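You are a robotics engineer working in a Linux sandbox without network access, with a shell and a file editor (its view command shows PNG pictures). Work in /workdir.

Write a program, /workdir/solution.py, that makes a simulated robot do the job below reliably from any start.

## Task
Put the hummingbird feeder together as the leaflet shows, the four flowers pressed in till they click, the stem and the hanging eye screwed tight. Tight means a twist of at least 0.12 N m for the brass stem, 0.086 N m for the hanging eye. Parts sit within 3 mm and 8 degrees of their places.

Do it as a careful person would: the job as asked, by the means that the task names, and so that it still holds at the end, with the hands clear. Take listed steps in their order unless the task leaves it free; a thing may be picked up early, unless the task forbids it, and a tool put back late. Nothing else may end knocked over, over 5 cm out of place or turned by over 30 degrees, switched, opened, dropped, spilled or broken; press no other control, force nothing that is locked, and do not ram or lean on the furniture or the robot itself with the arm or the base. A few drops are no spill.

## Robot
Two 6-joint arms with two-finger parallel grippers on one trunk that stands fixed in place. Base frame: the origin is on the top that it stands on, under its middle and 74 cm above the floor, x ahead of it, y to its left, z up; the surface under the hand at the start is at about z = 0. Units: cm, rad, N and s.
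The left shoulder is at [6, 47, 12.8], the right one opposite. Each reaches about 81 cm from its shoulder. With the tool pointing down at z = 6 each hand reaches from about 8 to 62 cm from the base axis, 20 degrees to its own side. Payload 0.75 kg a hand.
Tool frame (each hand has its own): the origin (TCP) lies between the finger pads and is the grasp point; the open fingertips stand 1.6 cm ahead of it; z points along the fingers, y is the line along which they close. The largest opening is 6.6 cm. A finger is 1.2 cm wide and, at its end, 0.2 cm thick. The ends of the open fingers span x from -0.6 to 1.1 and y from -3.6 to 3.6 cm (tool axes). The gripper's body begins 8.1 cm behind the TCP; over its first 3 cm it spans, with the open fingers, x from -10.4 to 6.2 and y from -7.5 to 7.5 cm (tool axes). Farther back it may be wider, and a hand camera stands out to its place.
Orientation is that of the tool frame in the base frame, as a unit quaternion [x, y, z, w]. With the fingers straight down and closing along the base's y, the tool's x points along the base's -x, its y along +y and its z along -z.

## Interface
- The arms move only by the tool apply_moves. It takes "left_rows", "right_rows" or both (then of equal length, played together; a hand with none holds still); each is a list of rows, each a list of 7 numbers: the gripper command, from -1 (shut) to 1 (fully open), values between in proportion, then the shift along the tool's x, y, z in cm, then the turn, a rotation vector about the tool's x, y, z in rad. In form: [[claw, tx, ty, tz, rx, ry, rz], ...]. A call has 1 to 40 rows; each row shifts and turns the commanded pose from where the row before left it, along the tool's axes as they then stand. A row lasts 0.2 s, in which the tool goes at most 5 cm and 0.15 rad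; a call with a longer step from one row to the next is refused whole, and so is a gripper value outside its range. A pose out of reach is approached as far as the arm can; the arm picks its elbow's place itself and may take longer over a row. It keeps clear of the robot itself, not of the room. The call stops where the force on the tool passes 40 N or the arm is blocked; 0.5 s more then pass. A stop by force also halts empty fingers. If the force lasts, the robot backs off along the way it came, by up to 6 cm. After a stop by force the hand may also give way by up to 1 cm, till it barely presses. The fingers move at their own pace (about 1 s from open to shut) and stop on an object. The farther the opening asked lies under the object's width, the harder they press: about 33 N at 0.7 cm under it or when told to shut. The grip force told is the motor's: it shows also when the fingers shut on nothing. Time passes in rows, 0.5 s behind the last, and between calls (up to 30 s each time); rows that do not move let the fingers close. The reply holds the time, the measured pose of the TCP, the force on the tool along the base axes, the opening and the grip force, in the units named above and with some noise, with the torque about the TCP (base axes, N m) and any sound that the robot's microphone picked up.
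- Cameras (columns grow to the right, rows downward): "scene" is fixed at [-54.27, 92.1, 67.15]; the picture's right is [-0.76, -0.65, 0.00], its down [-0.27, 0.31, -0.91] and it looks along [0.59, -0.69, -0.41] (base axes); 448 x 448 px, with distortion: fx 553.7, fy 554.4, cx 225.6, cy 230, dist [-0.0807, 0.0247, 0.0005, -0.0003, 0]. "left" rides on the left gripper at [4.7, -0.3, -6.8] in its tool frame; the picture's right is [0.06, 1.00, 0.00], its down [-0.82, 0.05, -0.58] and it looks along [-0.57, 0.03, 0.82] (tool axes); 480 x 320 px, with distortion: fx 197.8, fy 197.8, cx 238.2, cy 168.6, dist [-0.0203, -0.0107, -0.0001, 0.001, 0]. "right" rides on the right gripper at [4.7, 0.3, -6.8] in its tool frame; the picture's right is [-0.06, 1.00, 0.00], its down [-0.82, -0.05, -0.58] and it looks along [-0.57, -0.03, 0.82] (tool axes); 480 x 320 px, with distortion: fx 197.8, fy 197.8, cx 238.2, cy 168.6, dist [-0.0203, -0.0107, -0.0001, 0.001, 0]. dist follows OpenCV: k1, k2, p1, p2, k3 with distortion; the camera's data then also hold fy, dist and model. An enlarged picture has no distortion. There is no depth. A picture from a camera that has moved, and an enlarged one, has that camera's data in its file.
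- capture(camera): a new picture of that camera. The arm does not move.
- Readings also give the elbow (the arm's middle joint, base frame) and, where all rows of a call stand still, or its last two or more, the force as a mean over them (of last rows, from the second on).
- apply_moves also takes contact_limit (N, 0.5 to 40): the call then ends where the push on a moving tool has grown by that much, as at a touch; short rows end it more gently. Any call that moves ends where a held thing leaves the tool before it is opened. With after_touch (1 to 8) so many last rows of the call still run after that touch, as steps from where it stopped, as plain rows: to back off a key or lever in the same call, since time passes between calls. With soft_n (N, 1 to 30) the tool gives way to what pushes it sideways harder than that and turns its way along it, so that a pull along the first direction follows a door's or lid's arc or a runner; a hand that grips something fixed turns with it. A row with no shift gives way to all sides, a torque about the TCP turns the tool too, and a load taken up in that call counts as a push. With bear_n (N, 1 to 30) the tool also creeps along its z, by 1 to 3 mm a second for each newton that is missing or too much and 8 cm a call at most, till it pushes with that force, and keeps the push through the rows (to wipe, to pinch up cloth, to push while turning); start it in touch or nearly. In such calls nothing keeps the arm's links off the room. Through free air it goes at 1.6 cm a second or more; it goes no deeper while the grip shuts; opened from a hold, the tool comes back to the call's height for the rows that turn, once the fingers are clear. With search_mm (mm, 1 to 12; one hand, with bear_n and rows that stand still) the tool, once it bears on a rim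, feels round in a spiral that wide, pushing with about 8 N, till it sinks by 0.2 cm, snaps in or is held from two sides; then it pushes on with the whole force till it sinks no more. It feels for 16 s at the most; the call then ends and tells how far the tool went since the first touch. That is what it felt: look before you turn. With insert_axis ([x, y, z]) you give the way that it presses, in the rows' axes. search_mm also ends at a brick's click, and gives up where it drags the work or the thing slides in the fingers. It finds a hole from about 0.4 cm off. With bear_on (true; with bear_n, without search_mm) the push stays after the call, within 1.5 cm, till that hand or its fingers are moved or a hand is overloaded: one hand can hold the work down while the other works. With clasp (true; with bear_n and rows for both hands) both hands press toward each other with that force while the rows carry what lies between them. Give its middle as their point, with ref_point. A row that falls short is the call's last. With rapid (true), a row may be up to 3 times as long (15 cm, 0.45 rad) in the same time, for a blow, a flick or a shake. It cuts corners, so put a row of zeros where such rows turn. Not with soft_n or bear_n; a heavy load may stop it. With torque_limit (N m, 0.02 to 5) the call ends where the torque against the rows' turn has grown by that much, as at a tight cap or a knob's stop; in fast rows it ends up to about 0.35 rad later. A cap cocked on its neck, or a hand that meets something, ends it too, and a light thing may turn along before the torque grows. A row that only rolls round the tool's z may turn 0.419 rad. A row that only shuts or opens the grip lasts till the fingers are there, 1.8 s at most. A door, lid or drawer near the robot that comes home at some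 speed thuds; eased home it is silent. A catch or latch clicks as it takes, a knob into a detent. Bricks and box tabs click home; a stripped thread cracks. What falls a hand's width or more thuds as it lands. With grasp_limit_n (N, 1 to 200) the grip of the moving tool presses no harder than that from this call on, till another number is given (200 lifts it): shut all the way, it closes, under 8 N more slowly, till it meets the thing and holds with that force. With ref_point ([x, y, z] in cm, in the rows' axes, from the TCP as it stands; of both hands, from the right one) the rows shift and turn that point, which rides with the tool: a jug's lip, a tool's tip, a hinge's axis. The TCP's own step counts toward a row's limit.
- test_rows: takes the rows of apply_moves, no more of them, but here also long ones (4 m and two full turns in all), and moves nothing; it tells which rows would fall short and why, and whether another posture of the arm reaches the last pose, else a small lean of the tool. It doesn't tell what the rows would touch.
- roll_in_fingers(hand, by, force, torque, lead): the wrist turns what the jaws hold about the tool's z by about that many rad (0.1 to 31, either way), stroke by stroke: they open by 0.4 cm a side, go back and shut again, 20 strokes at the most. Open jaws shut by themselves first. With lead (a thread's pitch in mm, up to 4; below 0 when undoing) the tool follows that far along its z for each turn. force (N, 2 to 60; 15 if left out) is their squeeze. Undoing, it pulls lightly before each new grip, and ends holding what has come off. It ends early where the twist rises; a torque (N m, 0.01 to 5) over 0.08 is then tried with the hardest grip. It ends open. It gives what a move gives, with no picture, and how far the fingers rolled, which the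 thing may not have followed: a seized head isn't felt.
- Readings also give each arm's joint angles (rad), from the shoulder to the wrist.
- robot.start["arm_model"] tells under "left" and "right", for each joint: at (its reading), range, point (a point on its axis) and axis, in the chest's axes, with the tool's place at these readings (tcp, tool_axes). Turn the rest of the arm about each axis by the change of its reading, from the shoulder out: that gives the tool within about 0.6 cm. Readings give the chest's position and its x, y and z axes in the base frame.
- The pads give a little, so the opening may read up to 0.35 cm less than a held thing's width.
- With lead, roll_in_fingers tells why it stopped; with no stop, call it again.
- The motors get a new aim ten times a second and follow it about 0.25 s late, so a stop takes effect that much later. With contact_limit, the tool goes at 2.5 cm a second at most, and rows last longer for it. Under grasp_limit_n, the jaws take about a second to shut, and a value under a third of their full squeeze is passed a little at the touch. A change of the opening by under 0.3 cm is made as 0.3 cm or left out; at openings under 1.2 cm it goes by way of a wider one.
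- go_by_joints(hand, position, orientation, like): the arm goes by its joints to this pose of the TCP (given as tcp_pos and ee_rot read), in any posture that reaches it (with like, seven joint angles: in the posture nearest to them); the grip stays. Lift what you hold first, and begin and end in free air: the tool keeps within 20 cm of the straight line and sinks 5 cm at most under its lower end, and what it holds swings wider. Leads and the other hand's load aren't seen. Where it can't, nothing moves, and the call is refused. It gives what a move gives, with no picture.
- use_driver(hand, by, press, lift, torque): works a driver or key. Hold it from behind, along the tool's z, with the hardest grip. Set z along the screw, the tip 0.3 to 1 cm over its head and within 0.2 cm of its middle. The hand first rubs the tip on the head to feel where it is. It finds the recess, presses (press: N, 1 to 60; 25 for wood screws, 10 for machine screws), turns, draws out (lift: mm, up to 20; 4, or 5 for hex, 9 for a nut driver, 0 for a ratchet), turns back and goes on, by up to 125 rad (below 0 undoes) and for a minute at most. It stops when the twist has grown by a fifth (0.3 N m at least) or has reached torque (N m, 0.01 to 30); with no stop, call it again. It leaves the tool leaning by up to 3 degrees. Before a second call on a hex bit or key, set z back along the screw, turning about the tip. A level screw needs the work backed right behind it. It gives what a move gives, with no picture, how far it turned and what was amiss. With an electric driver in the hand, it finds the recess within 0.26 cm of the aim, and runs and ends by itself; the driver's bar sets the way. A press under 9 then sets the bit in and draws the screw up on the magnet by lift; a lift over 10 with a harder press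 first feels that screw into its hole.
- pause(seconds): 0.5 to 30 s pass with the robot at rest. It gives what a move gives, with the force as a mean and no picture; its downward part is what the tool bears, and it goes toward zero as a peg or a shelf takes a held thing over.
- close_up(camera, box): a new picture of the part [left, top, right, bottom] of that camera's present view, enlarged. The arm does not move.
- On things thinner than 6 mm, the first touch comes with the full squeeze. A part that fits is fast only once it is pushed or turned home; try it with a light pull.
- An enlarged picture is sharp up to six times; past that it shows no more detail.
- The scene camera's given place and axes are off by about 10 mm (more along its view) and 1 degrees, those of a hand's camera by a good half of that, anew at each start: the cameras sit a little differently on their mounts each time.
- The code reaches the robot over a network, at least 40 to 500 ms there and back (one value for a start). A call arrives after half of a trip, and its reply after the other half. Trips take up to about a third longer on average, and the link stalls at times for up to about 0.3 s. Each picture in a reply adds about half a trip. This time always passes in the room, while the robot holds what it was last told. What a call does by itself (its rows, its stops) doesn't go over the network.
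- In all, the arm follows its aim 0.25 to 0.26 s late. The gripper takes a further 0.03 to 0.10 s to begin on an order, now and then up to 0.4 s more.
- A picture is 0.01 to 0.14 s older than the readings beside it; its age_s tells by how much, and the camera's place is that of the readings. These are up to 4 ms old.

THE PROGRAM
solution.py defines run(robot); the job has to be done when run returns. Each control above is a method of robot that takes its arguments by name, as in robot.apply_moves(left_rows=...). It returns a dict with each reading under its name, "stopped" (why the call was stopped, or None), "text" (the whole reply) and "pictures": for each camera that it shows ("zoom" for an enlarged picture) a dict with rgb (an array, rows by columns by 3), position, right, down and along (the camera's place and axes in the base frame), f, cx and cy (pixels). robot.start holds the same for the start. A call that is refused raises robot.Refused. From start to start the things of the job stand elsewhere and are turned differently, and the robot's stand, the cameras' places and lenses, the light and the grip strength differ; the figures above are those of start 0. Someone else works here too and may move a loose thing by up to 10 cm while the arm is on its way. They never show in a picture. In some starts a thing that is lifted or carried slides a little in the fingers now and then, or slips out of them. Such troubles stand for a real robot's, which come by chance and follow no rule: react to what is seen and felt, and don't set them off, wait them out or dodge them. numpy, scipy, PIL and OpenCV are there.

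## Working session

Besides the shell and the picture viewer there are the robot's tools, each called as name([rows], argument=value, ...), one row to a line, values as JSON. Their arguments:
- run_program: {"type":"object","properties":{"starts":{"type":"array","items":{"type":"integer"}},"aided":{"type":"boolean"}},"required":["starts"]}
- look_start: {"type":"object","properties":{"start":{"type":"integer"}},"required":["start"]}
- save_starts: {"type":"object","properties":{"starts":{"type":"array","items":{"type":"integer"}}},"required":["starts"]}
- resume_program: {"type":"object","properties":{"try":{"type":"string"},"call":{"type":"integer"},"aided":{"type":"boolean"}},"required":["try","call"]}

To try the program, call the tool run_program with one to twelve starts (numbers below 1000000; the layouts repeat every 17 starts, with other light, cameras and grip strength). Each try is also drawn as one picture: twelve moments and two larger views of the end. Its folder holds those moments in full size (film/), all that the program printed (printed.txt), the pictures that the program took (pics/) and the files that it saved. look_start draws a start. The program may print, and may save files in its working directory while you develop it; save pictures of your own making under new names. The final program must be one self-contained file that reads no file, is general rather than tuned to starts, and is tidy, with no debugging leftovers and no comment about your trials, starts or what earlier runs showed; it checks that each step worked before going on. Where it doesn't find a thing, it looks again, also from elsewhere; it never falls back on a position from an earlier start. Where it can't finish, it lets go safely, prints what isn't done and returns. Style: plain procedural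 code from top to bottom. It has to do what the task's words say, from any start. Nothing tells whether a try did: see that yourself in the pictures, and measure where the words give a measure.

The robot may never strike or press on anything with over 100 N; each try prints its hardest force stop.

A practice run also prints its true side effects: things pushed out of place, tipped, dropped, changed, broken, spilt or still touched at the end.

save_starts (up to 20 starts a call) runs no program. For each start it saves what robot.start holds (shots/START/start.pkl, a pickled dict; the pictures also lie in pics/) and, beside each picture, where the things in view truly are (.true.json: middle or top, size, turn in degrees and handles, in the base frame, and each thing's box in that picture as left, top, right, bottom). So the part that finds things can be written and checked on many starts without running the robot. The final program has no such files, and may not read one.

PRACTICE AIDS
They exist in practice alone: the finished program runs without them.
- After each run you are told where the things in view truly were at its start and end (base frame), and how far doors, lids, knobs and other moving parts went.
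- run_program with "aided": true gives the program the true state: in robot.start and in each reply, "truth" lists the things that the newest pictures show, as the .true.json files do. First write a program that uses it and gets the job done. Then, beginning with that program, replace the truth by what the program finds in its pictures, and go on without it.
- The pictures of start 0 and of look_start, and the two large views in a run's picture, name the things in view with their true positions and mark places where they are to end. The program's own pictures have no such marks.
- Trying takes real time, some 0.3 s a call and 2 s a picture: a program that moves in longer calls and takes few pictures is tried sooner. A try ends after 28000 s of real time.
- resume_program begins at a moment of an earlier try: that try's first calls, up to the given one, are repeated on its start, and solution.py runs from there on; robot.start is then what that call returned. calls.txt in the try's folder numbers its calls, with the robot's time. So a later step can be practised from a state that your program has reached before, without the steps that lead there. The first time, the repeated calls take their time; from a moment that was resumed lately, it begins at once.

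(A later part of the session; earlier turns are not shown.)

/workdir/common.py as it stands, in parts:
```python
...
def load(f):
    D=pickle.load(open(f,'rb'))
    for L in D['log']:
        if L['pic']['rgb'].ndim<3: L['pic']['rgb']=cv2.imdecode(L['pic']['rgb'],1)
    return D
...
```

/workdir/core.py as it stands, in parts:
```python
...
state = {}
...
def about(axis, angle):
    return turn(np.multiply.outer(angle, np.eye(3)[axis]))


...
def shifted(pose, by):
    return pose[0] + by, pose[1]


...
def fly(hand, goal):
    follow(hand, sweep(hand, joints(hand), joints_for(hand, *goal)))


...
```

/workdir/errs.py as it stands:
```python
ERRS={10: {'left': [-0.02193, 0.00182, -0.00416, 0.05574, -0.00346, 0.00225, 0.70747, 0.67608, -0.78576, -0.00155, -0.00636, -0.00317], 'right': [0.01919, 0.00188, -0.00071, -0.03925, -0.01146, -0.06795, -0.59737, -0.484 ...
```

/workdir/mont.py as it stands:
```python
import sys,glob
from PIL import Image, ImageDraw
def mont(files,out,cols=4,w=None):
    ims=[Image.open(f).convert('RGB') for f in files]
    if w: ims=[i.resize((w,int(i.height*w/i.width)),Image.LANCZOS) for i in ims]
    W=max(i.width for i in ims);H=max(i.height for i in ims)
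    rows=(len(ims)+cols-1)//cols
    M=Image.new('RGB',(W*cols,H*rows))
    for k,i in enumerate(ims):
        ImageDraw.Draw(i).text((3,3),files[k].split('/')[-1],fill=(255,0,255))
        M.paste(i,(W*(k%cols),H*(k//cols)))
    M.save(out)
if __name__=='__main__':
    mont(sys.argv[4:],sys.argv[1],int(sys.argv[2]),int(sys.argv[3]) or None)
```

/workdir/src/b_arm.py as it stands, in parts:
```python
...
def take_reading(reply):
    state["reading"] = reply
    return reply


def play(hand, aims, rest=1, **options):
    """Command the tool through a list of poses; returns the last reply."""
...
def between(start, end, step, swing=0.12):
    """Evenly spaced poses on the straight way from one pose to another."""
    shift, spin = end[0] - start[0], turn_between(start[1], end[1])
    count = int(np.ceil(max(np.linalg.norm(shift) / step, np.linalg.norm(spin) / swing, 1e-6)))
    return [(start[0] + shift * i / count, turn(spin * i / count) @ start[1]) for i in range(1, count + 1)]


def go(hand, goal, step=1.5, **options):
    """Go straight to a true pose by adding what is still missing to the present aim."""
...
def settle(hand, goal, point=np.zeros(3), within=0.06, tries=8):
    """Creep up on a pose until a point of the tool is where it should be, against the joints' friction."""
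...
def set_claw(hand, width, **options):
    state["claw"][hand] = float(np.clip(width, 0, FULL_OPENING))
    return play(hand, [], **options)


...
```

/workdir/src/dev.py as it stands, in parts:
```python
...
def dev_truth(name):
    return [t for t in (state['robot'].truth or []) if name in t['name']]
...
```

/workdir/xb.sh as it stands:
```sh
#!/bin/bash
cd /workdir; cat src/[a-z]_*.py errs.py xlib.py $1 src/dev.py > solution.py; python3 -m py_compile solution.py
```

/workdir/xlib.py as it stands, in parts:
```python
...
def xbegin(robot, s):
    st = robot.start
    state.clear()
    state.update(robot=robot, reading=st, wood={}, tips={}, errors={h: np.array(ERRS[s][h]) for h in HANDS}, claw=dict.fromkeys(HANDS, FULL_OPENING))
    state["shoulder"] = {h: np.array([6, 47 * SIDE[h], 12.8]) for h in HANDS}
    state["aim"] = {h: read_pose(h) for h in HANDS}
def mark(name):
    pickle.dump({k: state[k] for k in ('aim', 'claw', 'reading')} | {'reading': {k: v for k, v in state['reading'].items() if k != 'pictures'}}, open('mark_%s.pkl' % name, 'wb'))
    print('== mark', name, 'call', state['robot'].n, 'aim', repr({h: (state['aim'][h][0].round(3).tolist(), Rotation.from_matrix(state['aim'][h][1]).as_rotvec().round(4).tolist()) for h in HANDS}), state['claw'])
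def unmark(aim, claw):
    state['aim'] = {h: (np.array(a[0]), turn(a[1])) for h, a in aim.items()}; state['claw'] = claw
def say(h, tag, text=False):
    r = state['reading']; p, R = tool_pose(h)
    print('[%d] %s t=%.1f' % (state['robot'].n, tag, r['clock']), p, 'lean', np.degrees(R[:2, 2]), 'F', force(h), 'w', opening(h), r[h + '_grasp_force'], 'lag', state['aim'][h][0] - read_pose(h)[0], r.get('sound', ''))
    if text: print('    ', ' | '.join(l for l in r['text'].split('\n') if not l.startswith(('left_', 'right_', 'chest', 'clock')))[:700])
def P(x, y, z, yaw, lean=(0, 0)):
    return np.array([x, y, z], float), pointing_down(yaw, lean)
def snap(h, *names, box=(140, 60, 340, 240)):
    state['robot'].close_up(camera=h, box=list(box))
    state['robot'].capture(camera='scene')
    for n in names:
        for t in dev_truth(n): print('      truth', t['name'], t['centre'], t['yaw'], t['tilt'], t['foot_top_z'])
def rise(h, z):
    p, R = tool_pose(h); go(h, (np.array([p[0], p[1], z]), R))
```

run_program(starts=[8], aided=true)

```text
start 8: the program ran to its end; ended at 115 s after 101 calls; force stops 0; side effects: none; picture: runs/010_start8/film.png
truly, at the start (base frame, cm): nectar dish middle [22.5, 2.6, 3.0], turned 28.0 degrees; feeder cover middle [26.5, 31.3, 1.4], turned 6.0 degrees; ant moat middle [42.6, 10.6, 1.0], turned -81.0 degrees; feeder flower middle [37.7, -15.6, 1.1], turned -121.0 degrees; feeder flower middle [39.1, -9.7, 1.1], turned 122.0 degrees; feeder flower middle [36.9, 4.2, 1.1], turned -101.0 degrees; feeder flower middle [17.1, -33.9, 1.1], turned 50.0 degrees; brass stem middle [29.3, -16.5, 7.3], turned 90.0 degrees; hanging eye middle [16.4, -23.4, 0.7], turned 126.0 degrees; feeder leaflet middle [61.5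, 12.7, 13.3], turned -90.0 degrees; small drying block middle [26.5, -20.5, 1.3], turned -90.0 degrees
truly, at the end (base frame, cm): nectar dish middle [17.1, -0.8, 3.0], turned 28.0 degrees; feeder cover middle [17.1, -0.9, 3.5], turned -40.0 degrees; ant moat middle [42.6, 10.6, 1.0], turned -81.0 degrees; feeder flower middle [37.7, -15.6, 1.1], turned -121.0 degrees; feeder flower middle [39.1, -9.7, 1.1], turned 122.0 degrees; feeder flower middle [36.9, 4.2, 1.1], turned -101.0 degrees; feeder flower middle [17.1, -33.9, 1.1], turned 50.0 degrees; brass stem middle [29.3, -16.5, 7.3], turned 90.0 degrees; hanging eye middle [16.4, -23.4, 0.7], turned 126.0 degrees; small drying block middle [26.5, -20.5, 1.3], turned -90.0 degrees; feeder leaflet middle [61.5, 12.7, 13.3], turned -90.0 degrees
g [ 0.33 -0.24  0.53] 
      truth feeder cover [26.5, 31.5, 10.2] 6.0 0 [8.9, 11.6]
[67] over t=84.1 [17.05 -1.07  9.81] lean [-0.05  0.04] F [-0.2  2.6 -3.1] w 3.45 24.9 lag [-0.   -0.08  0.35] 
      truth feeder cover [17.2, -0.8, 8.1] -40.0 0 [6.7, 9.5]
      truth nectar dish [17.0, -1.0, 3.0] 28.0 0 [0.0, 5.9]
[70] down t=86.1 [17.08 -1.17  8.93] lean [ 0.17 -0.91] F [ 1.6 -5.2  4. ] w 3.45 24.6 lag [-0.08  0.09 -0.59] 
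[73] down t=89.1 [17.01 -0.85  7.71] lean [-0.14  0.43] F [-3.2 17.4 -3. ] w 3.45 25.3 lag [-0.13 -0.17 -0.35] 
      truth feeder cover [17.1, -0.6, 6.0] -40.0 1 [4.6, 7.5]
      truth nectar dish [17.0, -1.0, 3.0] 28.0 0 [0.0, 5.9]
[76] down t=90.6 [17.08 -1.04  7.26] lean [0.28 0.35] F [-1.3  6.5  2.1] w 3.45 25.3 lag [-0.21 -0.13 -0.61] 
[79] down t=93.6 [16.86 -0.83  6.75] lean [-0.28  0.57] F [-3.   6.6 -1.2] w 3.45 24.8 lag [ 0.02  0.06 -0.13] 
      truth feeder cover [17.0, -0.6, 5.1] -40.0 1 [3.5, 6.6]
      truth nectar dish [17.0, -0.9, 3.0] 28.0 0 [0.0, 5.9]
[82] down t=95.1 [17.05 -1.    6.46] lean [ 0.26 -0.07] F [ 1.7 -4.3  4.3] w 3.45 25.7 lag [-0.03  0.05 -0.59] 
[85] down t=98.0 [16.94 -0.97  5.7 ] lean [-0.19  0.18] F [-1.2 -1.9  1.4] w 3.45 25.5 lag [ 0.05  0.05 -0.14] 
      truth feeder cover [17.1, -0.7, 4.0] -40.0 0 [2.6, 5.5]
      truth nectar dish [17.1, -0.8, 3.0] 28.0 0 [0.0, 5.9]
[88] down t=99.3 [17.11 -1.01  5.68] lean [0.11 0.08] F [0.6 2.4 2.8] w 3.45 25.7 lag [-0.05  0.06 -0.42] 
[91] down t=102.3 [16.94 -1.    5.26] lean [-0.23 -0.12] F [ 1.4 -5.6  4.1] w 3.45 24.9 lag [-0.23  0.05 -0.41] 
      truth feeder cover [17.1, -0.7, 3.6] -40.0 0 [2.2, 5.0]
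      truth nectar dish [17.2, -0.8, 3.0] 28.0 0 [0.0, 5.9]
[94] down t=104.2 [16.99 -1.06  5.11] lean [-0.04 -0.49] F [-0.4  2.1  8.5] w 3.45 25.2 lag [-0.22  0.1  -0.92] 
     left joints allow a turn about the tool's z of: [2.967, -3.142]
      truth feeder cover [17.1, -0.9, 3.5] -40.0 0 [2.1, 4.8]
      truth nectar dish [17.1, -0.8, 3.0] 28.0 0 [0.0, 5.9]
[97] open t=105.9 [17.   -1.06  5.11] lean [-0.04 -0.49] F [ 1.7 -5.4  0.3] w 5.55 0.1 lag [-0.23  0.1  -0.92] 
     left joints allow a turn about the tool's z of: [2.967, -3.142]
      truth feeder cover [17.1, -0.9, 3.5] -40.0 0 [2.1, 4.8]
      truth nectar dish [17.1, -0.8, 3.0] 28.0 0 [0.0, 5.9]
== mark cover call 101 aim {'left': ([37.262, 35.665, 23.053], [0.0523, 3.1288, -0.0136]), 'right': ([37.39, -35.402, 23.042], [0.0728, 3.1234, 0.0217])} {'left': 5.5, 'right': 4.0}
real 95 cpu 1
```

```bash
cd /workdir && head -32 runs/010_start8/printed.txt; ls runs/010_start8/pics | tr '\n' ' '; python3 mont.py m1.png 4 400 $(ls runs/010_start8/pics/*zoom*.png)
```

```text
[3] above t=12.8 [22.68  2.43 13.91] lean [ 0.46 -0.73] F [ -6.2 -20.4  -5. ] w 6.6 0.1 lag [-0.18  0.16  0.1 ] 
[5] go t=15.6 [22.55  2.76  8.97] lean [0.46 0.18] F [0.9 2.5 4.7] w 4.0 0.0 lag [-0.23 -0.05 -0.37] 
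[9] settled t=19.6 [22.5   2.57  8.55] lean [-0.16 -0.4 ] F [-2.4 -8.9 -0.1] w 4.0 0.1 lag [-0.23  0.23  0.09] 
      truth nectar dish [22.5, 2.6, 3.0] 28.0 0 [0.0, 5.9]
[12] go t=21.4 [22.61  2.82  4.3 ] lean [0.36 0.45] F [1.  2.9 4.9] w 4.0 0.0 lag [-0.33  0.01 -0.31] 
[15] settled t=24.4 [22.48  2.59  3.9 ] lean [-0.1  -0.24] F [ -6.1 -13.9   0.8] w 4.0 0.1 lag [-0.19  0.22  0.14] 
[16] shut t=26.6 [22.5   2.62  3.9 ] lean [-0.06 -0.13] F [ -5.1 -13.6   0.8] w 1.73 17.1 lag [-0.21  0.19  0.14] 
     right joints allow a turn about the tool's z of: [2.967, -3.142]
      truth nectar dish [22.5, 2.6, 3.0] 28.0 0 [0.0, 5.9]
[19] lifted t=28.2 [22.41  2.34  5.18] lean [-0.68 -1.98] F [-1.5 -4.7 -7. ] w 1.73 16.7 lag [-0.12  0.47  1.98] 
      truth nectar dish [22.4, 2.3, 4.3] 28.0 2 [1.0, 7.5]
[26] over t=34.5 [17.   -1.01  4.52] lean [ 0.08 -0.05] F [ -1.7 -15.   -1.9] w 1.73 16.8 lag [-0.2   0.3   0.13] 
[27] down t=35.9 [17.03 -0.9   3.89] lean [-0.23 -0.21] F [-2.1 -7.5  3.2] w 1.73 17.3 lag [-0.22  0.2  -0.06] 
      truth nectar dish [17.0, -1.0, 3.0] 28.0 0 [0.0, 5.9]
== mark dish call 32 aim {'left': ([37.262, 35.665, 23.053], [0.0523, 3.1288, -0.0136]), 'right': ([37.39, -35.402, 23.042], [0.0728, 3.1234, 0.0217])} {'left': 6.6, 'right': 4.0}
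[41] settled t=57.1 [26.49 31.29  5.92] lean [-0.13 -0.18] F [-3.   0.4 -1.5] w 5.5 0.2 lag [ 0.21 -0.14  0.04] 
      truth feeder cover [26.5, 31.3, 1.4] 6.0 0 [0.0, 2.7]
[44] go t=58.6 [26.94 30.95  3.59] lean [ 1.11 -1.1 ] F [ 1.3 -1.1  7.6] w 5.5 0.0 lag [-0.23  0.21 -0.61] 
[52] settled t=66.5 [26.53 31.39  2.97] lean [ 0.03 -0.06] F [ 2.7 -1.  -7. ] w 5.5 0.1 lag [ 0.17 -0.16  0.4 ] 
[53] shut t=67.7 [26.54 31.37  2.99] lean [ 0.12 -0.13] F [ 3.9 -2.7 -0.6] w 3.45 25.1 lag [ 0.16 -0.14  0.38] 
     left joints allow a turn about the tool's z of: [2.967, -2.967]
      truth feeder cover [26.6, 31.4, 1.4] 6.0 0 [0.0, 2.7]
[56] lifted t=70.2 [26.37 31.47 11.86] lean [ 0.07 -0.1 ] F [ 0.  -1.2 -8.8] w 3.45 24.6 lag [ 0.33 -0.24  0.53] 
      truth feeder cover [26.5, 31.5, 10.2] 6.0 0 [8.9, 11.6]
[67] over t=84.1 [17.05 -1.07  9.81] lean [-0.05  0.04] F [-0.2  2.6 -3.1] w 3.45 24.9 lag [-0.   -0.08  0.35] 
      truth feeder cover [17.2, -0.8, 8.1] -40.0 0 [6.7, 9.5]
      truth nectar dish [17.0, -1.0, 3.0] 28.0 0 [0.0, 5.9]
[70] down t=86.1 [17.08 -1.17  8.93] lean [ 0.17 -0.91] F [ 1.6 -5.2  4. ] w 3.45 24.6 lag [-0.08  0.09 -0.59] 
[73] down t=89.1 [17.01 -0.85  7.71] lean [-0.14  0.43] F [-3.2 17.4 -3. ] w 3.45 25.3 lag [-0.13 -0.17 -0.35] 
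      truth feeder cover [17.1, -0.6, 6.0] -40.0 1 [4.6, 7.5]
      truth nectar dish [17.0, -1.0, 3.0] 28.0 0 [0.0, 5.9]
[76] down t=90.6 [17.08 -1.04  7.26] lean [0.28 0.35] F [-1.3  6.5  2.1] w 3.45 25.3 lag [-0.21 -0.13 -0.61] 
000_left.json 000_left.png 000_right.json 000_right.png 000_scene.json 000_scene.png 013_zoom.json 013_zoom.png 014_scene.json 014_scene.png 021_zoom.json 021_zoom.png 022_scene.json 022_scene.png 024_zoom.json 024_zoom.png 025_scene.json 025_scene.png 036_zoom.json 036_zoom.png 037_scene.json 037_scene.png 051_zoom.json 051_zoom.png 052_scene.json 052_scene.png 065_zoom.json 065_zoom.png 066_scene.json 066_scene.png 068_zoom.json 068_zoom.png 069_scene.json 069_scene.png 081_zoom.json 081_zoom.png 082_scene.json 082_scene.png 087_zoom.json 087_zoom.png 088_scene.json 088_scene.png 093_zoom.json 093_zoom.png 094_scene.json 094_scene.png 099_zoom.json 099_zoom.png 100_scene.json 100_scene.png 105_zoom.json 105_zoom.png 106_scene.json 106_scene.png 108_zoom.json 108_zoom.png 109_scene.json 109_scene.png 112_zoom.json 112_zoom.png 113_scene.json 113_scene.png 
```

View /workdir/m1.png

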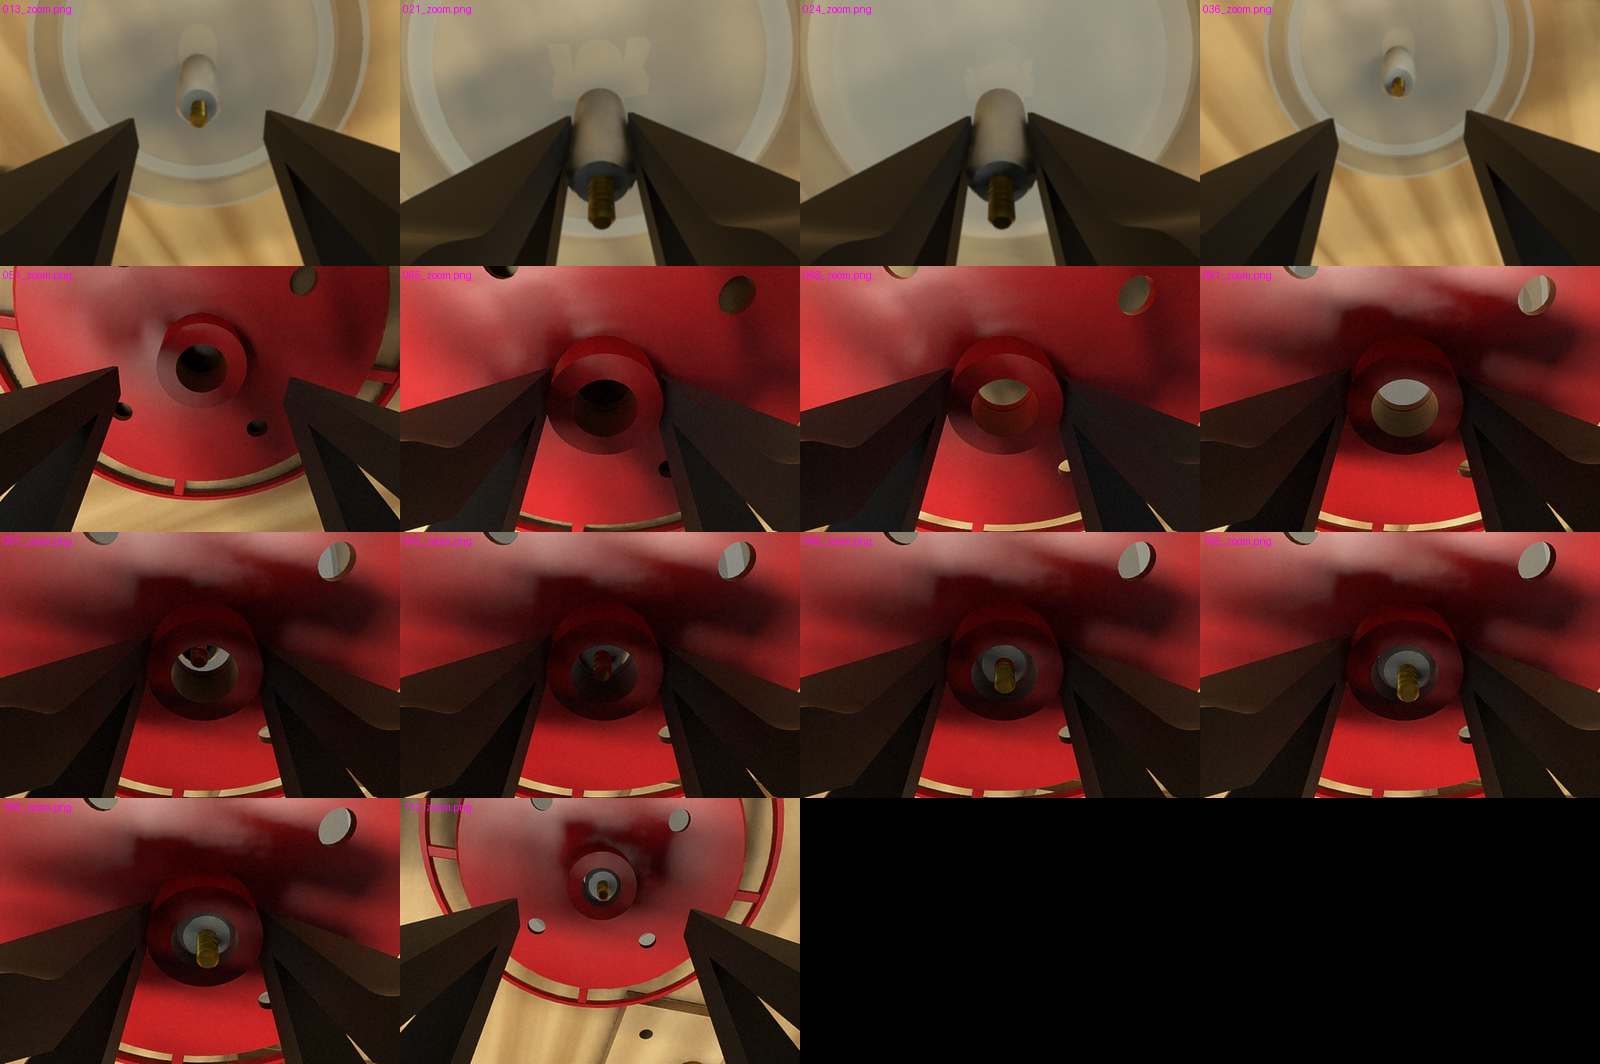

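```bash
cd /workdir && cat > x2.py <<'E'
def pick_flower(h, x, y, yaw):
    fly(h, P(x, y, 18, yaw)); set_claw(h, 4.4)
    go(h, P(x, y, 6, yaw)); settle(h, P(x, y, 6, yaw)); snap(h)
    go(h, P(x, y, 2.9, yaw)); settle(h, P(x, y, 2.9, yaw)); say(h, 'settled')
    set_claw(h, 0, grasp_limit_n=25); say(h, 'shut'); snap(h)
    rise(h, 18); say(h, 'lifted'); snap(h, 'flower')
def hole(k):
    c = dev_truth('cover')[0]; a = np.radians(c['yaw'] + 90 * k)
    return c['centre'][0] + 4.7 * np.cos(a), c['centre'][1] + 4.7 * np.sin(a)
def run(robot):
    xbegin(robot, 8)
    unmark({'left': ([37.262, 35.665, 23.053], [0.0523, 3.1288, -0.0136]), 'right': ([37.39, -35.402, 23.042], [0.0728, 3.1234, 0.0217])}, {'left': 5.5, 'right': 4.0})
    h = 'right'
    pick_flower(h, 39.1, -9.7, 0.2)
    x, y = hole(0); yaw = 0.9
    fly(h, P(x, y, 18, yaw)); go(h, P(x, y, 7, yaw)); settle(h, P(x, y, 7, yaw)); say(h, 'over'); snap(h, 'flower', 'cover')
    for i in range(12):
        r = play(h, [shifted(state['aim'][h], [0, 0, -0.3])]); say(h, 'down', 'click' in r['text'])
        if 'click' in r['text']: break
    snap(h, 'flower', 'cover'); say(h, 'x', 1)
    set_claw(h, 4.4); rise(h, 18); snap(h, 'flower', 'cover')
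    mark('f1')
    pick_flower(h, 37.7, -15.6, -0.6)
    x, y = hole(1); x += 0.3
    fly(h, P(x, y, 18, yaw)); go(h, P(x, y, 6.6, yaw)); settle(h, P(x, y, 6.6, yaw)); say(h, 'over'); snap(h, 'flower', 'cover')
    play(h, [], rest=3, bear_n=25, search_mm=5); say(h, 'searched', 1); snap(h, 'flower', 'cover')
    set_claw(h, 4.4); rise(h, 18); snap(h, 'flower', 'cover')
    mark('f2')
E
./xb.sh x2.py
```

```text
(no output)
```

resume_program(try="010_start8", call=101, aided=true)

```text
start 8: the program ran to its end; ended at 223 s after 94 calls; force stops 0; side effects: none; picture: runs/011_start8/film.png
truly, at the start (base frame, cm): nectar dish middle [22.5, 2.6, 3.0], turned 28.0 degrees; feeder cover middle [26.5, 31.3, 1.4], turned 6.0 degrees; ant moat middle [42.6, 10.6, 1.0], turned -81.0 degrees; feeder flower middle [37.7, -15.6, 1.1], turned -121.0 degrees; feeder flower middle [39.1, -9.7, 1.1], turned 122.0 degrees; feeder flower middle [36.9, 4.2, 1.1], turned -101.0 degrees; feeder flower middle [17.1, -33.9, 1.1], turned 50.0 degrees; brass stem middle [29.3, -16.5, 7.3], turned 90.0 degrees; hanging eye middle [16.4, -23.4, 0.7], turned 126.0 degrees; feeder leaflet middle [61.5, 12.7, 13.3], turned -90.0 degrees; small drying block middle [26.5, -20.5, 1.3], turned -90.0 degrees
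truly, at the end (base frame, cm): nectar dish middle [18.2, -0.1, 3.0], turned 28.0 degrees; feeder cover middle [18.3, -0.2, 3.5], turned -40.0 degrees; ant moat middle [42.6, 10.6, 1.0], turned -81.0 degrees; feeder flower middle [21.1, 3.1, 3.9], turned -32.0 degrees; feeder flower middle [21.9, -3.2, 3.4], turned 159.0 degrees; feeder flower middle [36.9, 4.2, 1.1], turned -101.0 degrees; feeder flower middle [17.1, -33.9, 1.1], turned 50.0 degrees; brass stem middle [29.3, -16.5, 7.3], turned 90.0 degrees; hanging eye middle [16.4, -23.4, 0.7], turned 126.0 degrees; small drying block middle [26.5, -20.5, 1.3], turned -90.0 degrees; feeder leaflet middle [61.5, 12.7, 13.3], turned -90.0 degrees
, -33.9, 1.1] 50.0 0 [0.0, 2.2]
      truth feeder cover [17.0, -0.7, 3.5] -39.0 0 [2.1, 4.8]
== mark f1 call 55 aim {'left': ([37.262, 35.665, 23.053], [0.0523, 3.1288, -0.0136]), 'right': ([20.165, -3.043, 16.8], [-1.2943, 2.8565, 0.0596])} {'left': 5.5, 'right': 4.4}
[76] settled t=196.8 [ 37.64 -15.59   2.66] lean [-0.26 -0.02] F [ 6.9  6.1 -1.8] w 4.4 0.1 lag [-0.01  0.01  0.62] 
[77] shut t=198.0 [ 37.63 -15.61   2.68] lean [-0.23 -0.06] F [6.1 4.7 0.5] w 2.67 24.8 lag [-0.    0.02  0.6 ] 
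[80] lifted t=201.2 [ 37.64 -15.47  17.13] lean [-1.13 -0.94] F [ 1.   1.  -7.4] w 2.67 25.3 lag [-0.01 -0.12  1.49] 
      truth feeder flower [37.8, -15.2, 15.6] -121.0 6 [14.4, 16.9]
      truth feeder flower [20.7, -3.7, 3.4] 160.0 0 [2.3, 4.5]
      truth feeder flower [36.9, 4.2, 1.1] -101.0 0 [0.0, 2.2]
      truth feeder flower [17.1, -33.9, 1.1] 50.0 0 [0.0, 2.2]
[85] over t=209.5 [20.23  3.    6.54] lean [0.07 0.31] F [0.3 2.6 5.3] w 2.67 24.6 lag [-0.16 -0.27 -0.34] 
      truth feeder flower [20.3, 3.1, 5.0] -35.0 4 [3.7, 6.2]
      truth feeder flower [20.7, -3.7, 3.4] 160.0 0 [2.3, 4.5]
      truth feeder flower [36.9, 4.2, 1.1] -101.0 0 [0.0, 2.2]
      truth feeder cover [17.0, -0.7, 3.5] -39.0 0 [2.1, 4.8]
   [88] stopped: stopped in row 3 (right hand): it sank and bears again, or is held from two sides; the commanded pose is now the measured one
[88] searched t=218.6 [20.55  3.    5.02] lean [0.15 1.54] F [1.4 7.3 2.8] w 2.55 25.6 lag [0. 0. 0.] 
     right joints allow a turn about the tool's z of: [2.618, -3.491] | the right tool went since the first touch: [0.31, -0.02, -0.92] | stopped in row 3 (right hand): it sank and bears again, or is held from two sides; the commanded pose is now the measured one
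      truth feeder flower [20.9, 3.4, 4.0] -33.0 42 [2.0, 5.9]
      truth feeder flower [21.7, -2.9, 3.4] 161.0 0 [2.3, 4.5]
      truth feeder flower [36.9, 4.2, 1.1] -101.0 0 [0.0, 2.2]
      truth feeder cover [18.0, 0.1, 3.5] -38.0 0 [2.1, 4.8]
      truth feeder flower [21.1, 3.1, 3.9] -32.0 41 [1.9, 5.9]
      truth feeder flower [21.9, -3.2, 3.4] 159.0 0 [2.3, 4.5]
      truth feeder flower [36.9, 4.2, 1.1] -101.0 0 [0.0, 2.2]
      truth feeder flower [17.1, -33.9, 1.1] 50.0 0 [0.0, 2.2]
      truth feeder cover [18.3, -0.2, 3.5] -40.0 0 [2.1, 4.8]
== mark f2 call 94 aim {'left': ([37.262, 35.665, 23.053], [0.0523, 3.1288, -0.0136]), 'right': ([20.118, 3.667, 17.963], [-1.289, 2.8403, 0.0685])} {'left': 5.5, 'right': 4.4}
real 110 cpu 1
```

```bash
cd /workdir && head -42 runs/011_start8/printed.txt | cut -c1-260; python3 mont.py m1.png 4 400 $(ls runs/011_start8/pics/*zoom*.png | tail -12)
```

```text
[22] settled t=140.0 [39.15 -9.63  2.8 ] lean [0.12 0.16] F [ 1.7  1.1 -2. ] w 4.42 0.0 lag [0.09 0.25 1.03] 
[23] shut t=141.2 [39.17 -9.6   2.82] lean [0.12 0.16] F [-1.5  0.1  0.1] w 2.7 24.7 lag [0.07 0.22 1.01] 
[26] lifted t=144.4 [39.42 -9.29 17.6 ] lean [-0.23 -0.22] F [-2.7 -3.6 -7.5] w 2.7 24.5 lag [-0.18 -0.08  1.42] 
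      truth feeder flower [37.7, -15.6, 1.1] -121.0 0 [0.0, 2.2]
      truth feeder flower [39.3, -9.1, 16.0] 122.0 9 [14.6, 17.4]
      truth feeder flower [36.9, 4.2, 1.1] -101.0 0 [0.0, 2.2]
      truth feeder flower [17.1, -33.9, 1.1] 50.0 0 [0.0, 2.2]
[35] over t=155.5 [20.68 -3.9   6.91] lean [ 0.02 -0.22] F [ 0.3 -0.3  0. ] w 2.7 25.4 lag [-0.17  0.16  0.46] 
      truth feeder flower [37.7, -15.6, 1.1] -121.0 0 [0.0, 2.2]
      truth feeder flower [20.7, -4.1, 5.2] 162.0 9 [3.8, 6.6]
      truth feeder flower [36.9, 4.2, 1.1] -101.0 0 [0.0, 2.2]
      truth feeder flower [17.1, -33.9, 1.1] 50.0 0 [0.0, 2.2]
      truth feeder cover [17.1, -0.9, 3.5] -40.0 0 [2.1, 4.8]
[38] down t=156.8 [20.72 -3.78  6.89] lean [0.15 0.16] F [0.4 2.2 1.8] w 2.7 24.4 lag [-0.21  0.04  0.18] 
[39] down t=157.8 [20.77 -3.68  6.81] lean [0.24 0.43] F [1.  5.7 3. ] w 2.7 24.5 lag [-0.26 -0.06 -0.04] 
[40] down t=158.7 [20.76 -3.68  6.63] lean [0.35 0.76] F [0.9 4.2 4. ] w 2.7 24.8 lag [-0.25 -0.06 -0.16] 
[41] down t=159.8 [20.76 -3.68  6.51] lean [0.37 0.81] F [-0.2  3.   4.6] w 2.7 25.6 lag [-0.25 -0.06 -0.34] 
[42] down t=160.7 [20.73 -3.72  6.3 ] lean [0.33 0.7 ] F [ 0.3 -0.1  4.4] w 2.7 25.0 lag [-0.22 -0.02 -0.43] 
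[43] down t=161.7 [20.74 -3.7   6.02] lean [0.39 0.87] F [0.  2.  5.1] w 2.7 25.0 lag [-0.23 -0.04 -0.45] 
[44] down t=162.7 [20.78 -3.63  5.93] lean [0.4  0.92] F [0.6 2.2 9.9] w 2.7 24.9 lag [-0.27 -0.11 -0.66] 
[45] down t=163.7 [20.73 -3.66  5.42] lean [0.31 0.95] F [0.2 1.9 5. ] w 2.7 24.9 lag [-0.22 -0.08 -0.45] 
[46] down t=164.7 [20.75 -3.62  5.31] lean [0.36 1.12] F [1.4 3.5 8.2] w 2.7 25.0 lag [-0.24 -0.12 -0.64] 
[47] down t=165.7 [20.76 -3.59  5.22] lean [0.36 1.12] F [ 0.2  0.2 11.3] w 2.7 24.5 lag [-0.25 -0.15 -0.85] 
[48] down t=166.7 [20.82 -3.5   5.18] lean [0.49 1.5 ] F [ 1.8  1.6 15.7] w 2.7 25.3 lag [-0.31 -0.24 -1.12] 
[49] down t=167.7 [20.83 -3.58  4.95] lean [0.59 1.46] F [ 1.1  1.7 18.2] w 2.6 24.9 lag [-0.33 -0.16 -1.18] 
      truth feeder flower [37.7, -15.6, 1.1] -121.0 0 [0.0, 2.2]
      truth feeder flower [20.9, -3.7, 3.4] 160.0 2 [2.3, 4.6]
      truth feeder flower [36.9, 4.2, 1.1] -101.0 0 [0.0, 2.2]
      truth feeder cover [17.2, -0.7, 3.5] -39.0 0 [2.1, 4.8]
[51] x t=167.7 [20.83 -3.58  4.95] lean [0.59 1.46] F [ 1.1  1.7 18.2] w 2.6 24.9 lag [-0.33 -0.16 -1.18] 
     right joints allow a turn about the tool's z of: [2.618, -3.316] | heard: snap
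      truth feeder flower [37.7, -15.6, 1.1] -121.0 0 [0.0, 2.2]
      truth feeder flower [20.7, -3.7, 3.4] 160.0 0 [2.3, 4.5]
      truth feeder flower [36.9, 4.2, 1.1] -101.0 0 [0.0, 2.2]
      truth feeder flower [17.1, -33.9, 1.1] 50.0 0 [0.0, 2.2]
      truth feeder cover [17.0, -0.7, 3.5] -39.0 0 [2.1, 4.8]
== mark f1 call 55 aim {'left': ([37.262, 35.665, 23.053], [0.0523, 3.1288, -0.0136]), 'right': ([20.165, -3.043, 16.8], [-1.2943, 2.8565, 0.0596])} {'left': 5.5, 'right': 4.4}
[76] settled t=196.8 [ 37.64 -15.59   2.66] lean [-0.26 -0.02] F [ 6.9  6.1 -1.8] w 4.4 0.1 lag [-0.01  0.01  0.62] 
[77] shut t=198.0 [ 37.63 -15.61   2.68] lean [-0.23 -0.06] F [6.1 4.7 0.5] w 2.67 24.8 lag [-0.    0.02  0.6 ] 
[80] lifted t=201.2 [ 37.64 -15.47  17.13] lean [-1.13 -0.94] F [ 1.   1.  -7.4] w 2.67 25.3 lag [-0.01 -0.12  1.49] 
      truth feeder flower [37.8, -15.2, 15.6] -121.0 6 [14.4, 16.9]
      truth feeder flower [20.7, -3.7, 3.4] 160.0 0 [2.3, 4.5]
```

View /workdir/m1.png

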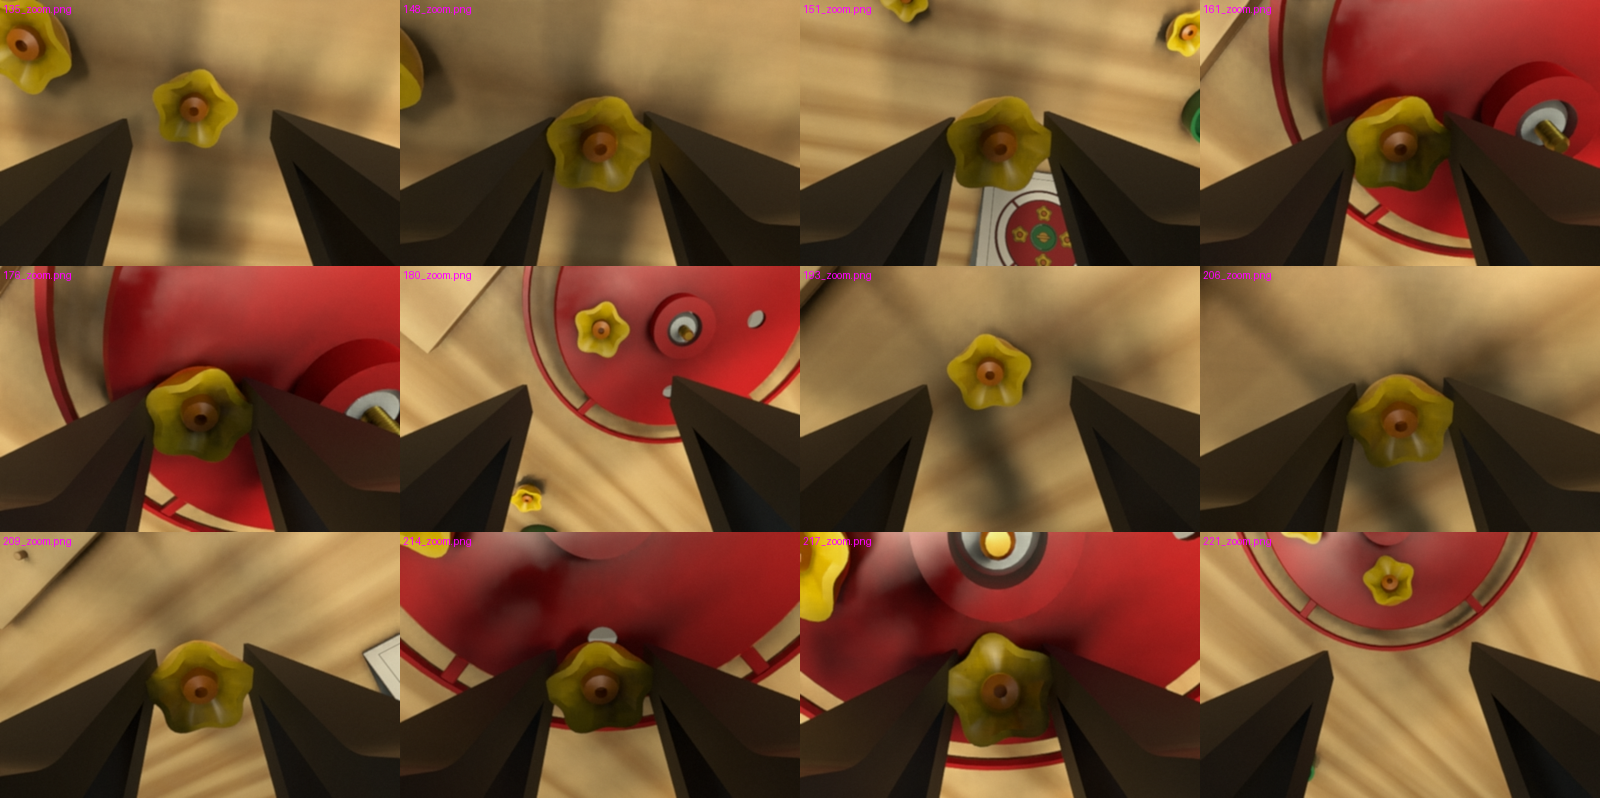

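```bash
cd /workdir && sed -n '150,160p' runs/011_start8/calls.txt; cat > x3.py <<'E'
def run(robot):
    xbegin(robot, 8)
    unmark({'left': ([37.262, 35.665, 23.053], [0.0523, 3.1288, -0.0136]), 'right': ([20.165, -3.043, 16.8], [-1.2943, 2.8565, 0.0596])}, {'left': 5.5, 'right': 4.4})
    h = 'right'; yaw = 0.9; x, y = 29.3, -16.5
    rise(h, 20); fly(h, P(x, y, 19, yaw)); set_claw(h, 3.6); settle(h, P(x, y, 17, yaw)); snap(h)
    go(h, P(x, y, 8.6, yaw)); settle(h, P(x, y, 8.6, yaw)); say(h, 'settled'); snap(h, box=(140, 100, 340, 320))
    set_claw(h, 0, grasp_limit_n=200); say(h, 'shut'); snap(h, 'stem', box=(140, 100, 340, 320))
    rise(h, 18); say(h, 'lifted'); snap(h, 'stem', box=(140, 100, 340, 320))
    x, y = dev_truth('dish')[0]['centre'][:2]
    yaw = 2.2
    fly(h, P(x, y, 17, yaw)); settle(h, P(x, y, 16, yaw)); snap(h, 'stem', 'dish', box=(170, 40, 310, 180))
    settle(h, P(x, y, 13.6, yaw)); say(h, 'over'); snap(h, 'stem', 'dish', box=(170, 40, 310, 180))
    mark('s0')
    for i in range(7):
        r = play(h, [shifted(state['aim'][h], [0, 0, -0.3])]); say(h, 'down', 'heard' in r['text'])
    snap(h, 'stem', 'dish', box=(170, 40, 310, 180))
    mark('s1')
    for i in range(3):
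        p, R = state['aim'][h]
        r = play(h, between((p, R), (p, R @ about(2, 1.0)), 1, 0.14)); say(h, 'turn', 1); print(r[h + '_moment']); snap(h, 'stem', 'dish', box=(170, 40, 310, 180))
    mark('s2')
    r = take_reading(robot.roll_in_fingers(hand=h, by=12, lead=1.0, torque=0.15)); say(h, 'roll', 1); snap(h, 'stem', 'dish', 'cover', box=(170, 40, 310, 180))
E
./xb.sh x3.py
```

```text
150 167.7 s apply_moves
151 167.8 s close_up
152 167.9 s capture
153 169.0 s apply_moves
154 171.6 s apply_moves
155 171.7 s close_up
156 171.8 s capture
157 176.7 s apply_moves
158 177.5 s apply_moves
159 179.9 s apply_moves
160 181.1 s apply_moves
```

resume_program(try="011_start8", call=156, aided=true)

```text
start 8: the program ran to its end; ended at 251 s after 62 calls; force stops 0; side effects: hf stem is still touched; picture: runs/012_start8/film.png
truly, at the start (base frame, cm): nectar dish middle [22.5, 2.6, 3.0], turned 28.0 degrees; feeder cover middle [26.5, 31.3, 1.4], turned 6.0 degrees; ant moat middle [42.6, 10.6, 1.0], turned -81.0 degrees; feeder flower middle [37.7, -15.6, 1.1], turned -121.0 degrees; feeder flower middle [39.1, -9.7, 1.1], turned 122.0 degrees; feeder flower middle [36.9, 4.2, 1.1], turned -101.0 degrees; feeder flower middle [17.1, -33.9, 1.1], turned 50.0 degrees; brass stem middle [29.3, -16.5, 7.3], turned 90.0 degrees; hanging eye middle [16.4, -23.4, 0.7], turned 126.0 degrees; feeder leaflet middle [61.5, 12.7, 13.3], turned -90.0 degrees; small drying block middle [26.5, -20.5, 1.3], turned -90.0 degrees
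truly, at the end (base frame, cm): nectar dish middle [17.5, -0.3, 3.0], turned 27.0 degrees; feeder cover middle [17.6, -0.2, 3.5], turned -40.0 degrees; ant moat middle [42.6, 10.6, 1.0], turned -81.0 degrees; feeder flower middle [37.7, -15.6, 1.1], turned -121.0 degrees; feeder flower middle [21.2, -3.2, 3.4], turned 159.0 degrees; feeder flower middle [36.9, 4.2, 1.1], turned -101.0 degrees; feeder flower middle [17.1, -33.9, 1.1], turned 50.0 degrees; brass stem middle [17.5, -0.3, 11.0], turned -31.0 degrees; hanging eye middle [16.4, -23.4, 0.7], turned 126.0 degrees; small drying block middle [26.5, -20.5, 1.3], turned -90.0 degrees; feeder leaflet middle [61.5, 12.7, 13.3], turned -90.0 degrees
 F [0.2 2.1 5. ] w 1.3 25.0 lag [-0.15 -0.07 -0.3 ] 
[44] down t=214.0 [17.12 -0.48 12.98] lean [0.   0.09] F [0.4 1.8 3.9] w 1.3 25.0 lag [-0.13 -0.05 -0.29] 
[45] down t=215.0 [17.07 -0.46 12.8 ] lean [-0.14  0.24] F [-0.4  2.6  8.2] w 1.3 25.6 lag [-0.08 -0.07 -0.41] 
[46] down t=216.0 [17.07 -0.4  12.44] lean [-0.12  0.29] F [-1.   2.8  6.2] w 1.3 25.5 lag [-0.08 -0.13 -0.35] 
[47] down t=217.0 [17.07 -0.39 12.39] lean [-0.1  0.4] F [ 1.4  9.1 14.7] w 1.3 25.3 lag [-0.08 -0.14 -0.6 ] 
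[48] down t=218.0 [17.08 -0.36 12.39] lean [-0.04  0.63] F [ 0.7  8.7 17.6] w 1.3 24.7 lag [-0.09 -0.17 -0.9 ] 
      truth brass stem [17.3, -0.5, 11.1] 165.0 0 [5.4, 16.8]
      truth nectar dish [17.3, -0.5, 2.9] 28.0 0 [0.0, 5.9]
== mark s1 call 50 aim {'left': ([37.262, 35.665, 23.053], [0.0523, 3.1288, -0.0136]), 'right': ([16.566, 0.133, 11.458], [-2.7461, 1.4897, 0.0412])} {'left': 5.5, 'right': 0.0}
[51] turn t=220.7 [17.35 -0.33 12.3 ] lean [0.48 1.09] F [ 0.8 -1.   8.9] w 1.32 24.3 lag [-0.36 -0.21 -0.82] 
     right joints allow a turn about the tool's z of: [2.793, -3.142]
[0.28, 0.02, 0.05]
      truth brass stem [17.3, -0.5, 11.1] 110.0 0 [5.4, 16.8]
      truth nectar dish [17.3, -0.5, 2.9] 28.0 0 [0.0, 5.9]
[54] turn t=223.3 [17.52 -0.52 12.25] lean [0.47 1.03] F [ 2.5  4.8 13.1] w 1.32 24.9 lag [-0.53 -0.02 -0.77] 
     right joints allow a turn about the tool's z of: [1.745, -4.189]
[-0.04, -0.15, 0.11]
      truth brass stem [17.3, -0.5, 11.1] 54.0 0 [5.4, 16.8]
      truth nectar dish [17.3, -0.5, 2.9] 28.0 0 [0.0, 5.9]
[57] turn t=226.0 [17.41 -0.65 12.21] lean [0.4  0.52] F [ 3.2  6.5 16.6] w 1.32 24.8 lag [-0.42  0.11 -0.72] 
     right joints allow a turn about the tool's z of: [0.873, -5.236]
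[-0.47, 0.01, 0.1]
      truth brass stem [17.3, -0.3, 11.0] -3.0 0 [5.3, 16.7]
      truth nectar dish [17.3, -0.4, 2.9] 28.0 0 [0.0, 5.9]
== mark s2 call 59 aim {'left': ([37.262, 35.665, 23.053], [0.0523, 3.1288, -0.0136]), 'right': ([16.566, 0.133, 11.458], [-1.2885, -2.8375, -0.0296])} {'left': 5.5, 'right': 0.0}
   [60] stopped: the arm has no room for the strokes
[60] roll t=250.5 [17.43 -0.64 12.3 ] lean [-0.11  0.11] F [0.8 6.4 3.5] w 1.35 15.3 lag [-0.44  0.1  -0.81] 
     fingers rolled: 0.576 | strokes: 4 | stopped: the arm has no room for the strokes
      truth brass stem [17.5, -0.3, 11.0] -31.0 0 [5.3, 16.7]
      truth nectar dish [17.5, -0.3, 3.0] 27.0 0 [0.0, 5.9]
      truth feeder cover [17.6, -0.2, 3.5] -40.0 0 [2.1, 4.8]
real 89 cpu 1
```

```bash
cd /workdir && head -18 runs/012_start8/printed.txt | cut -c1-260; python3 mont.py m1.png 4 380 $(ls runs/012_start8/pics/*zoom*.png | tail -12); python3 -c "
import pickle
D=pickle.load(open('runs/012_start8/log.pkl','rb'))
for n,k,r in D['log'][-13:]:
    if 'right_joint angles' in r: print(n, r['right_joint angles'])
print(D['log'][-3][2]['text'])"
```

```text
[12] settled t=185.7 [ 29.29 -16.5    8.52] lean [-0.14 -0.15] F [-4.9 -6.9 -3.1] w 3.6 0.0 lag [0.01 0.3  0.23] 
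[15] shut t=187.2 [ 29.3  -16.5    8.54] lean [-0.07 -0.06] F [-4.2 -5.5  0.3] w 1.3 25.0 lag [0.   0.29 0.2 ] 
      truth brass stem [29.3, -16.5, 7.3] 90.0 0 [1.6, 13.0]
[18] lifted t=189.7 [ 29.43 -16.25  16.87] lean [-1.04 -1.33] F [ 1.4  1.1 -8.6] w 1.3 25.3 lag [-0.12  0.04  1.34] 
      truth brass stem [29.4, -16.2, 15.7] 90.0 2 [9.9, 21.4]
      truth brass stem [17.3, -0.8, 14.6] 165.0 1 [8.9, 20.3]
      truth nectar dish [17.1, -0.7, 3.0] 28.0 0 [0.0, 5.9]
[39] over t=210.7 [17.09 -0.64 13.53] lean [-0.01  0.03] F [ -2.7 -13.7  -3.4] w 1.3 25.2 lag [-0.1   0.11  0.06] 
      truth brass stem [17.3, -0.8, 12.2] 165.0 1 [6.5, 18.0]
      truth nectar dish [17.1, -0.7, 3.0] 28.0 0 [0.0, 5.9]
== mark s0 call 41 aim {'left': ([37.262, 35.665, 23.053], [0.0523, 3.1288, -0.0136]), 'right': ([16.566, 0.133, 13.558], [-2.7461, 1.4897, 0.0412])} {'left': 5.5, 'right': 0.0}
[42] down t=212.0 [17.09 -0.62 13.52] lean [-0.01  0.03] F [-0.9 -2.1  2.8] w 1.3 24.6 lag [-0.1   0.09 -0.23] 
[43] down t=213.0 [17.14 -0.46 13.29] lean [0.04 0.25] F [0.2 2.1 5. ] w 1.3 25.0 lag [-0.15 -0.07 -0.3 ] 
[44] down t=214.0 [17.12 -0.48 12.98] lean [0.   0.09] F [0.4 1.8 3.9] w 1.3 25.0 lag [-0.13 -0.05 -0.29] 
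[45] down t=215.0 [17.07 -0.46 12.8 ] lean [-0.14  0.24] F [-0.4  2.6  8.2] w 1.3 25.6 lag [-0.08 -0.07 -0.41] 
[46] down t=216.0 [17.07 -0.4  12.44] lean [-0.12  0.29] F [-1.   2.8  6.2] w 1.3 25.5 lag [-0.08 -0.13 -0.35] 
[47] down t=217.0 [17.07 -0.39 12.39] lean [-0.1  0.4] F [ 1.4  9.1 14.7] w 1.3 25.3 lag [-0.08 -0.14 -0.6 ] 
[48] down t=218.0 [17.08 -0.36 12.39] lean [-0.04  0.63] F [ 0.7  8.7 17.6] w 1.3 24.7 lag [-0.09 -0.17 -0.9 ] 
apply_moves [1.342, 0.442, 0.0, 1.3, 0.003, 1.358, 0.183]
apply_moves [1.339, 0.438, 0.0, 1.309, 0.003, 1.354, 1.18]
apply_moves [1.34, 0.438, 0.0, 1.311, 0.002, 1.361, 2.18]
roll_in_fingers [1.337, 0.445, 0.0, 1.297, 0.009, 1.377, 3.06]
clock: 250.5
left_tcp_pos: [37.27, 35.75, 23.05]
left_ee_rot: [0.018, 1.0, -0.012, 0.007]
left_wrist_force: [-0.6, -0.4, 0.2]
left_moment: [0.02, -0.03, 0.0]
left_grip_width: 5.55
left_grasp_force: 0.1
left_joint angles: [0.333, -0.103, 0.0, 1.682, 0.019, 1.543, 0.297]
left_elbow: [8.7, 46.11, 43.29]
right_tcp_pos: [17.01, 0.03, 12.27]
right_ee_rot: [0.76, 0.65, 0.006, -0.01]
right_wrist_force: [0.8, 6.4, 3.5]
right_moment: [-0.37, 0.01, 0.02]
right_grip_width: 1.35
right_grasp_force: 15.3
right_joint angles: [1.337, 0.445, 0.0, 1.297, 0.009, 1.377, 3.06]
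right_elbow: [10.18, -29.2, 37.28]
chest position: [0.0, 0.0, 12.79]
chest axes: [[1.0, 0.0, 0.0], [0.0, 1.0, 0.0], [0.0, 0.0, 1.0]]
fingers rolled: 0.576
strokes: 4
stopped: the arm has no room for the strokes
```

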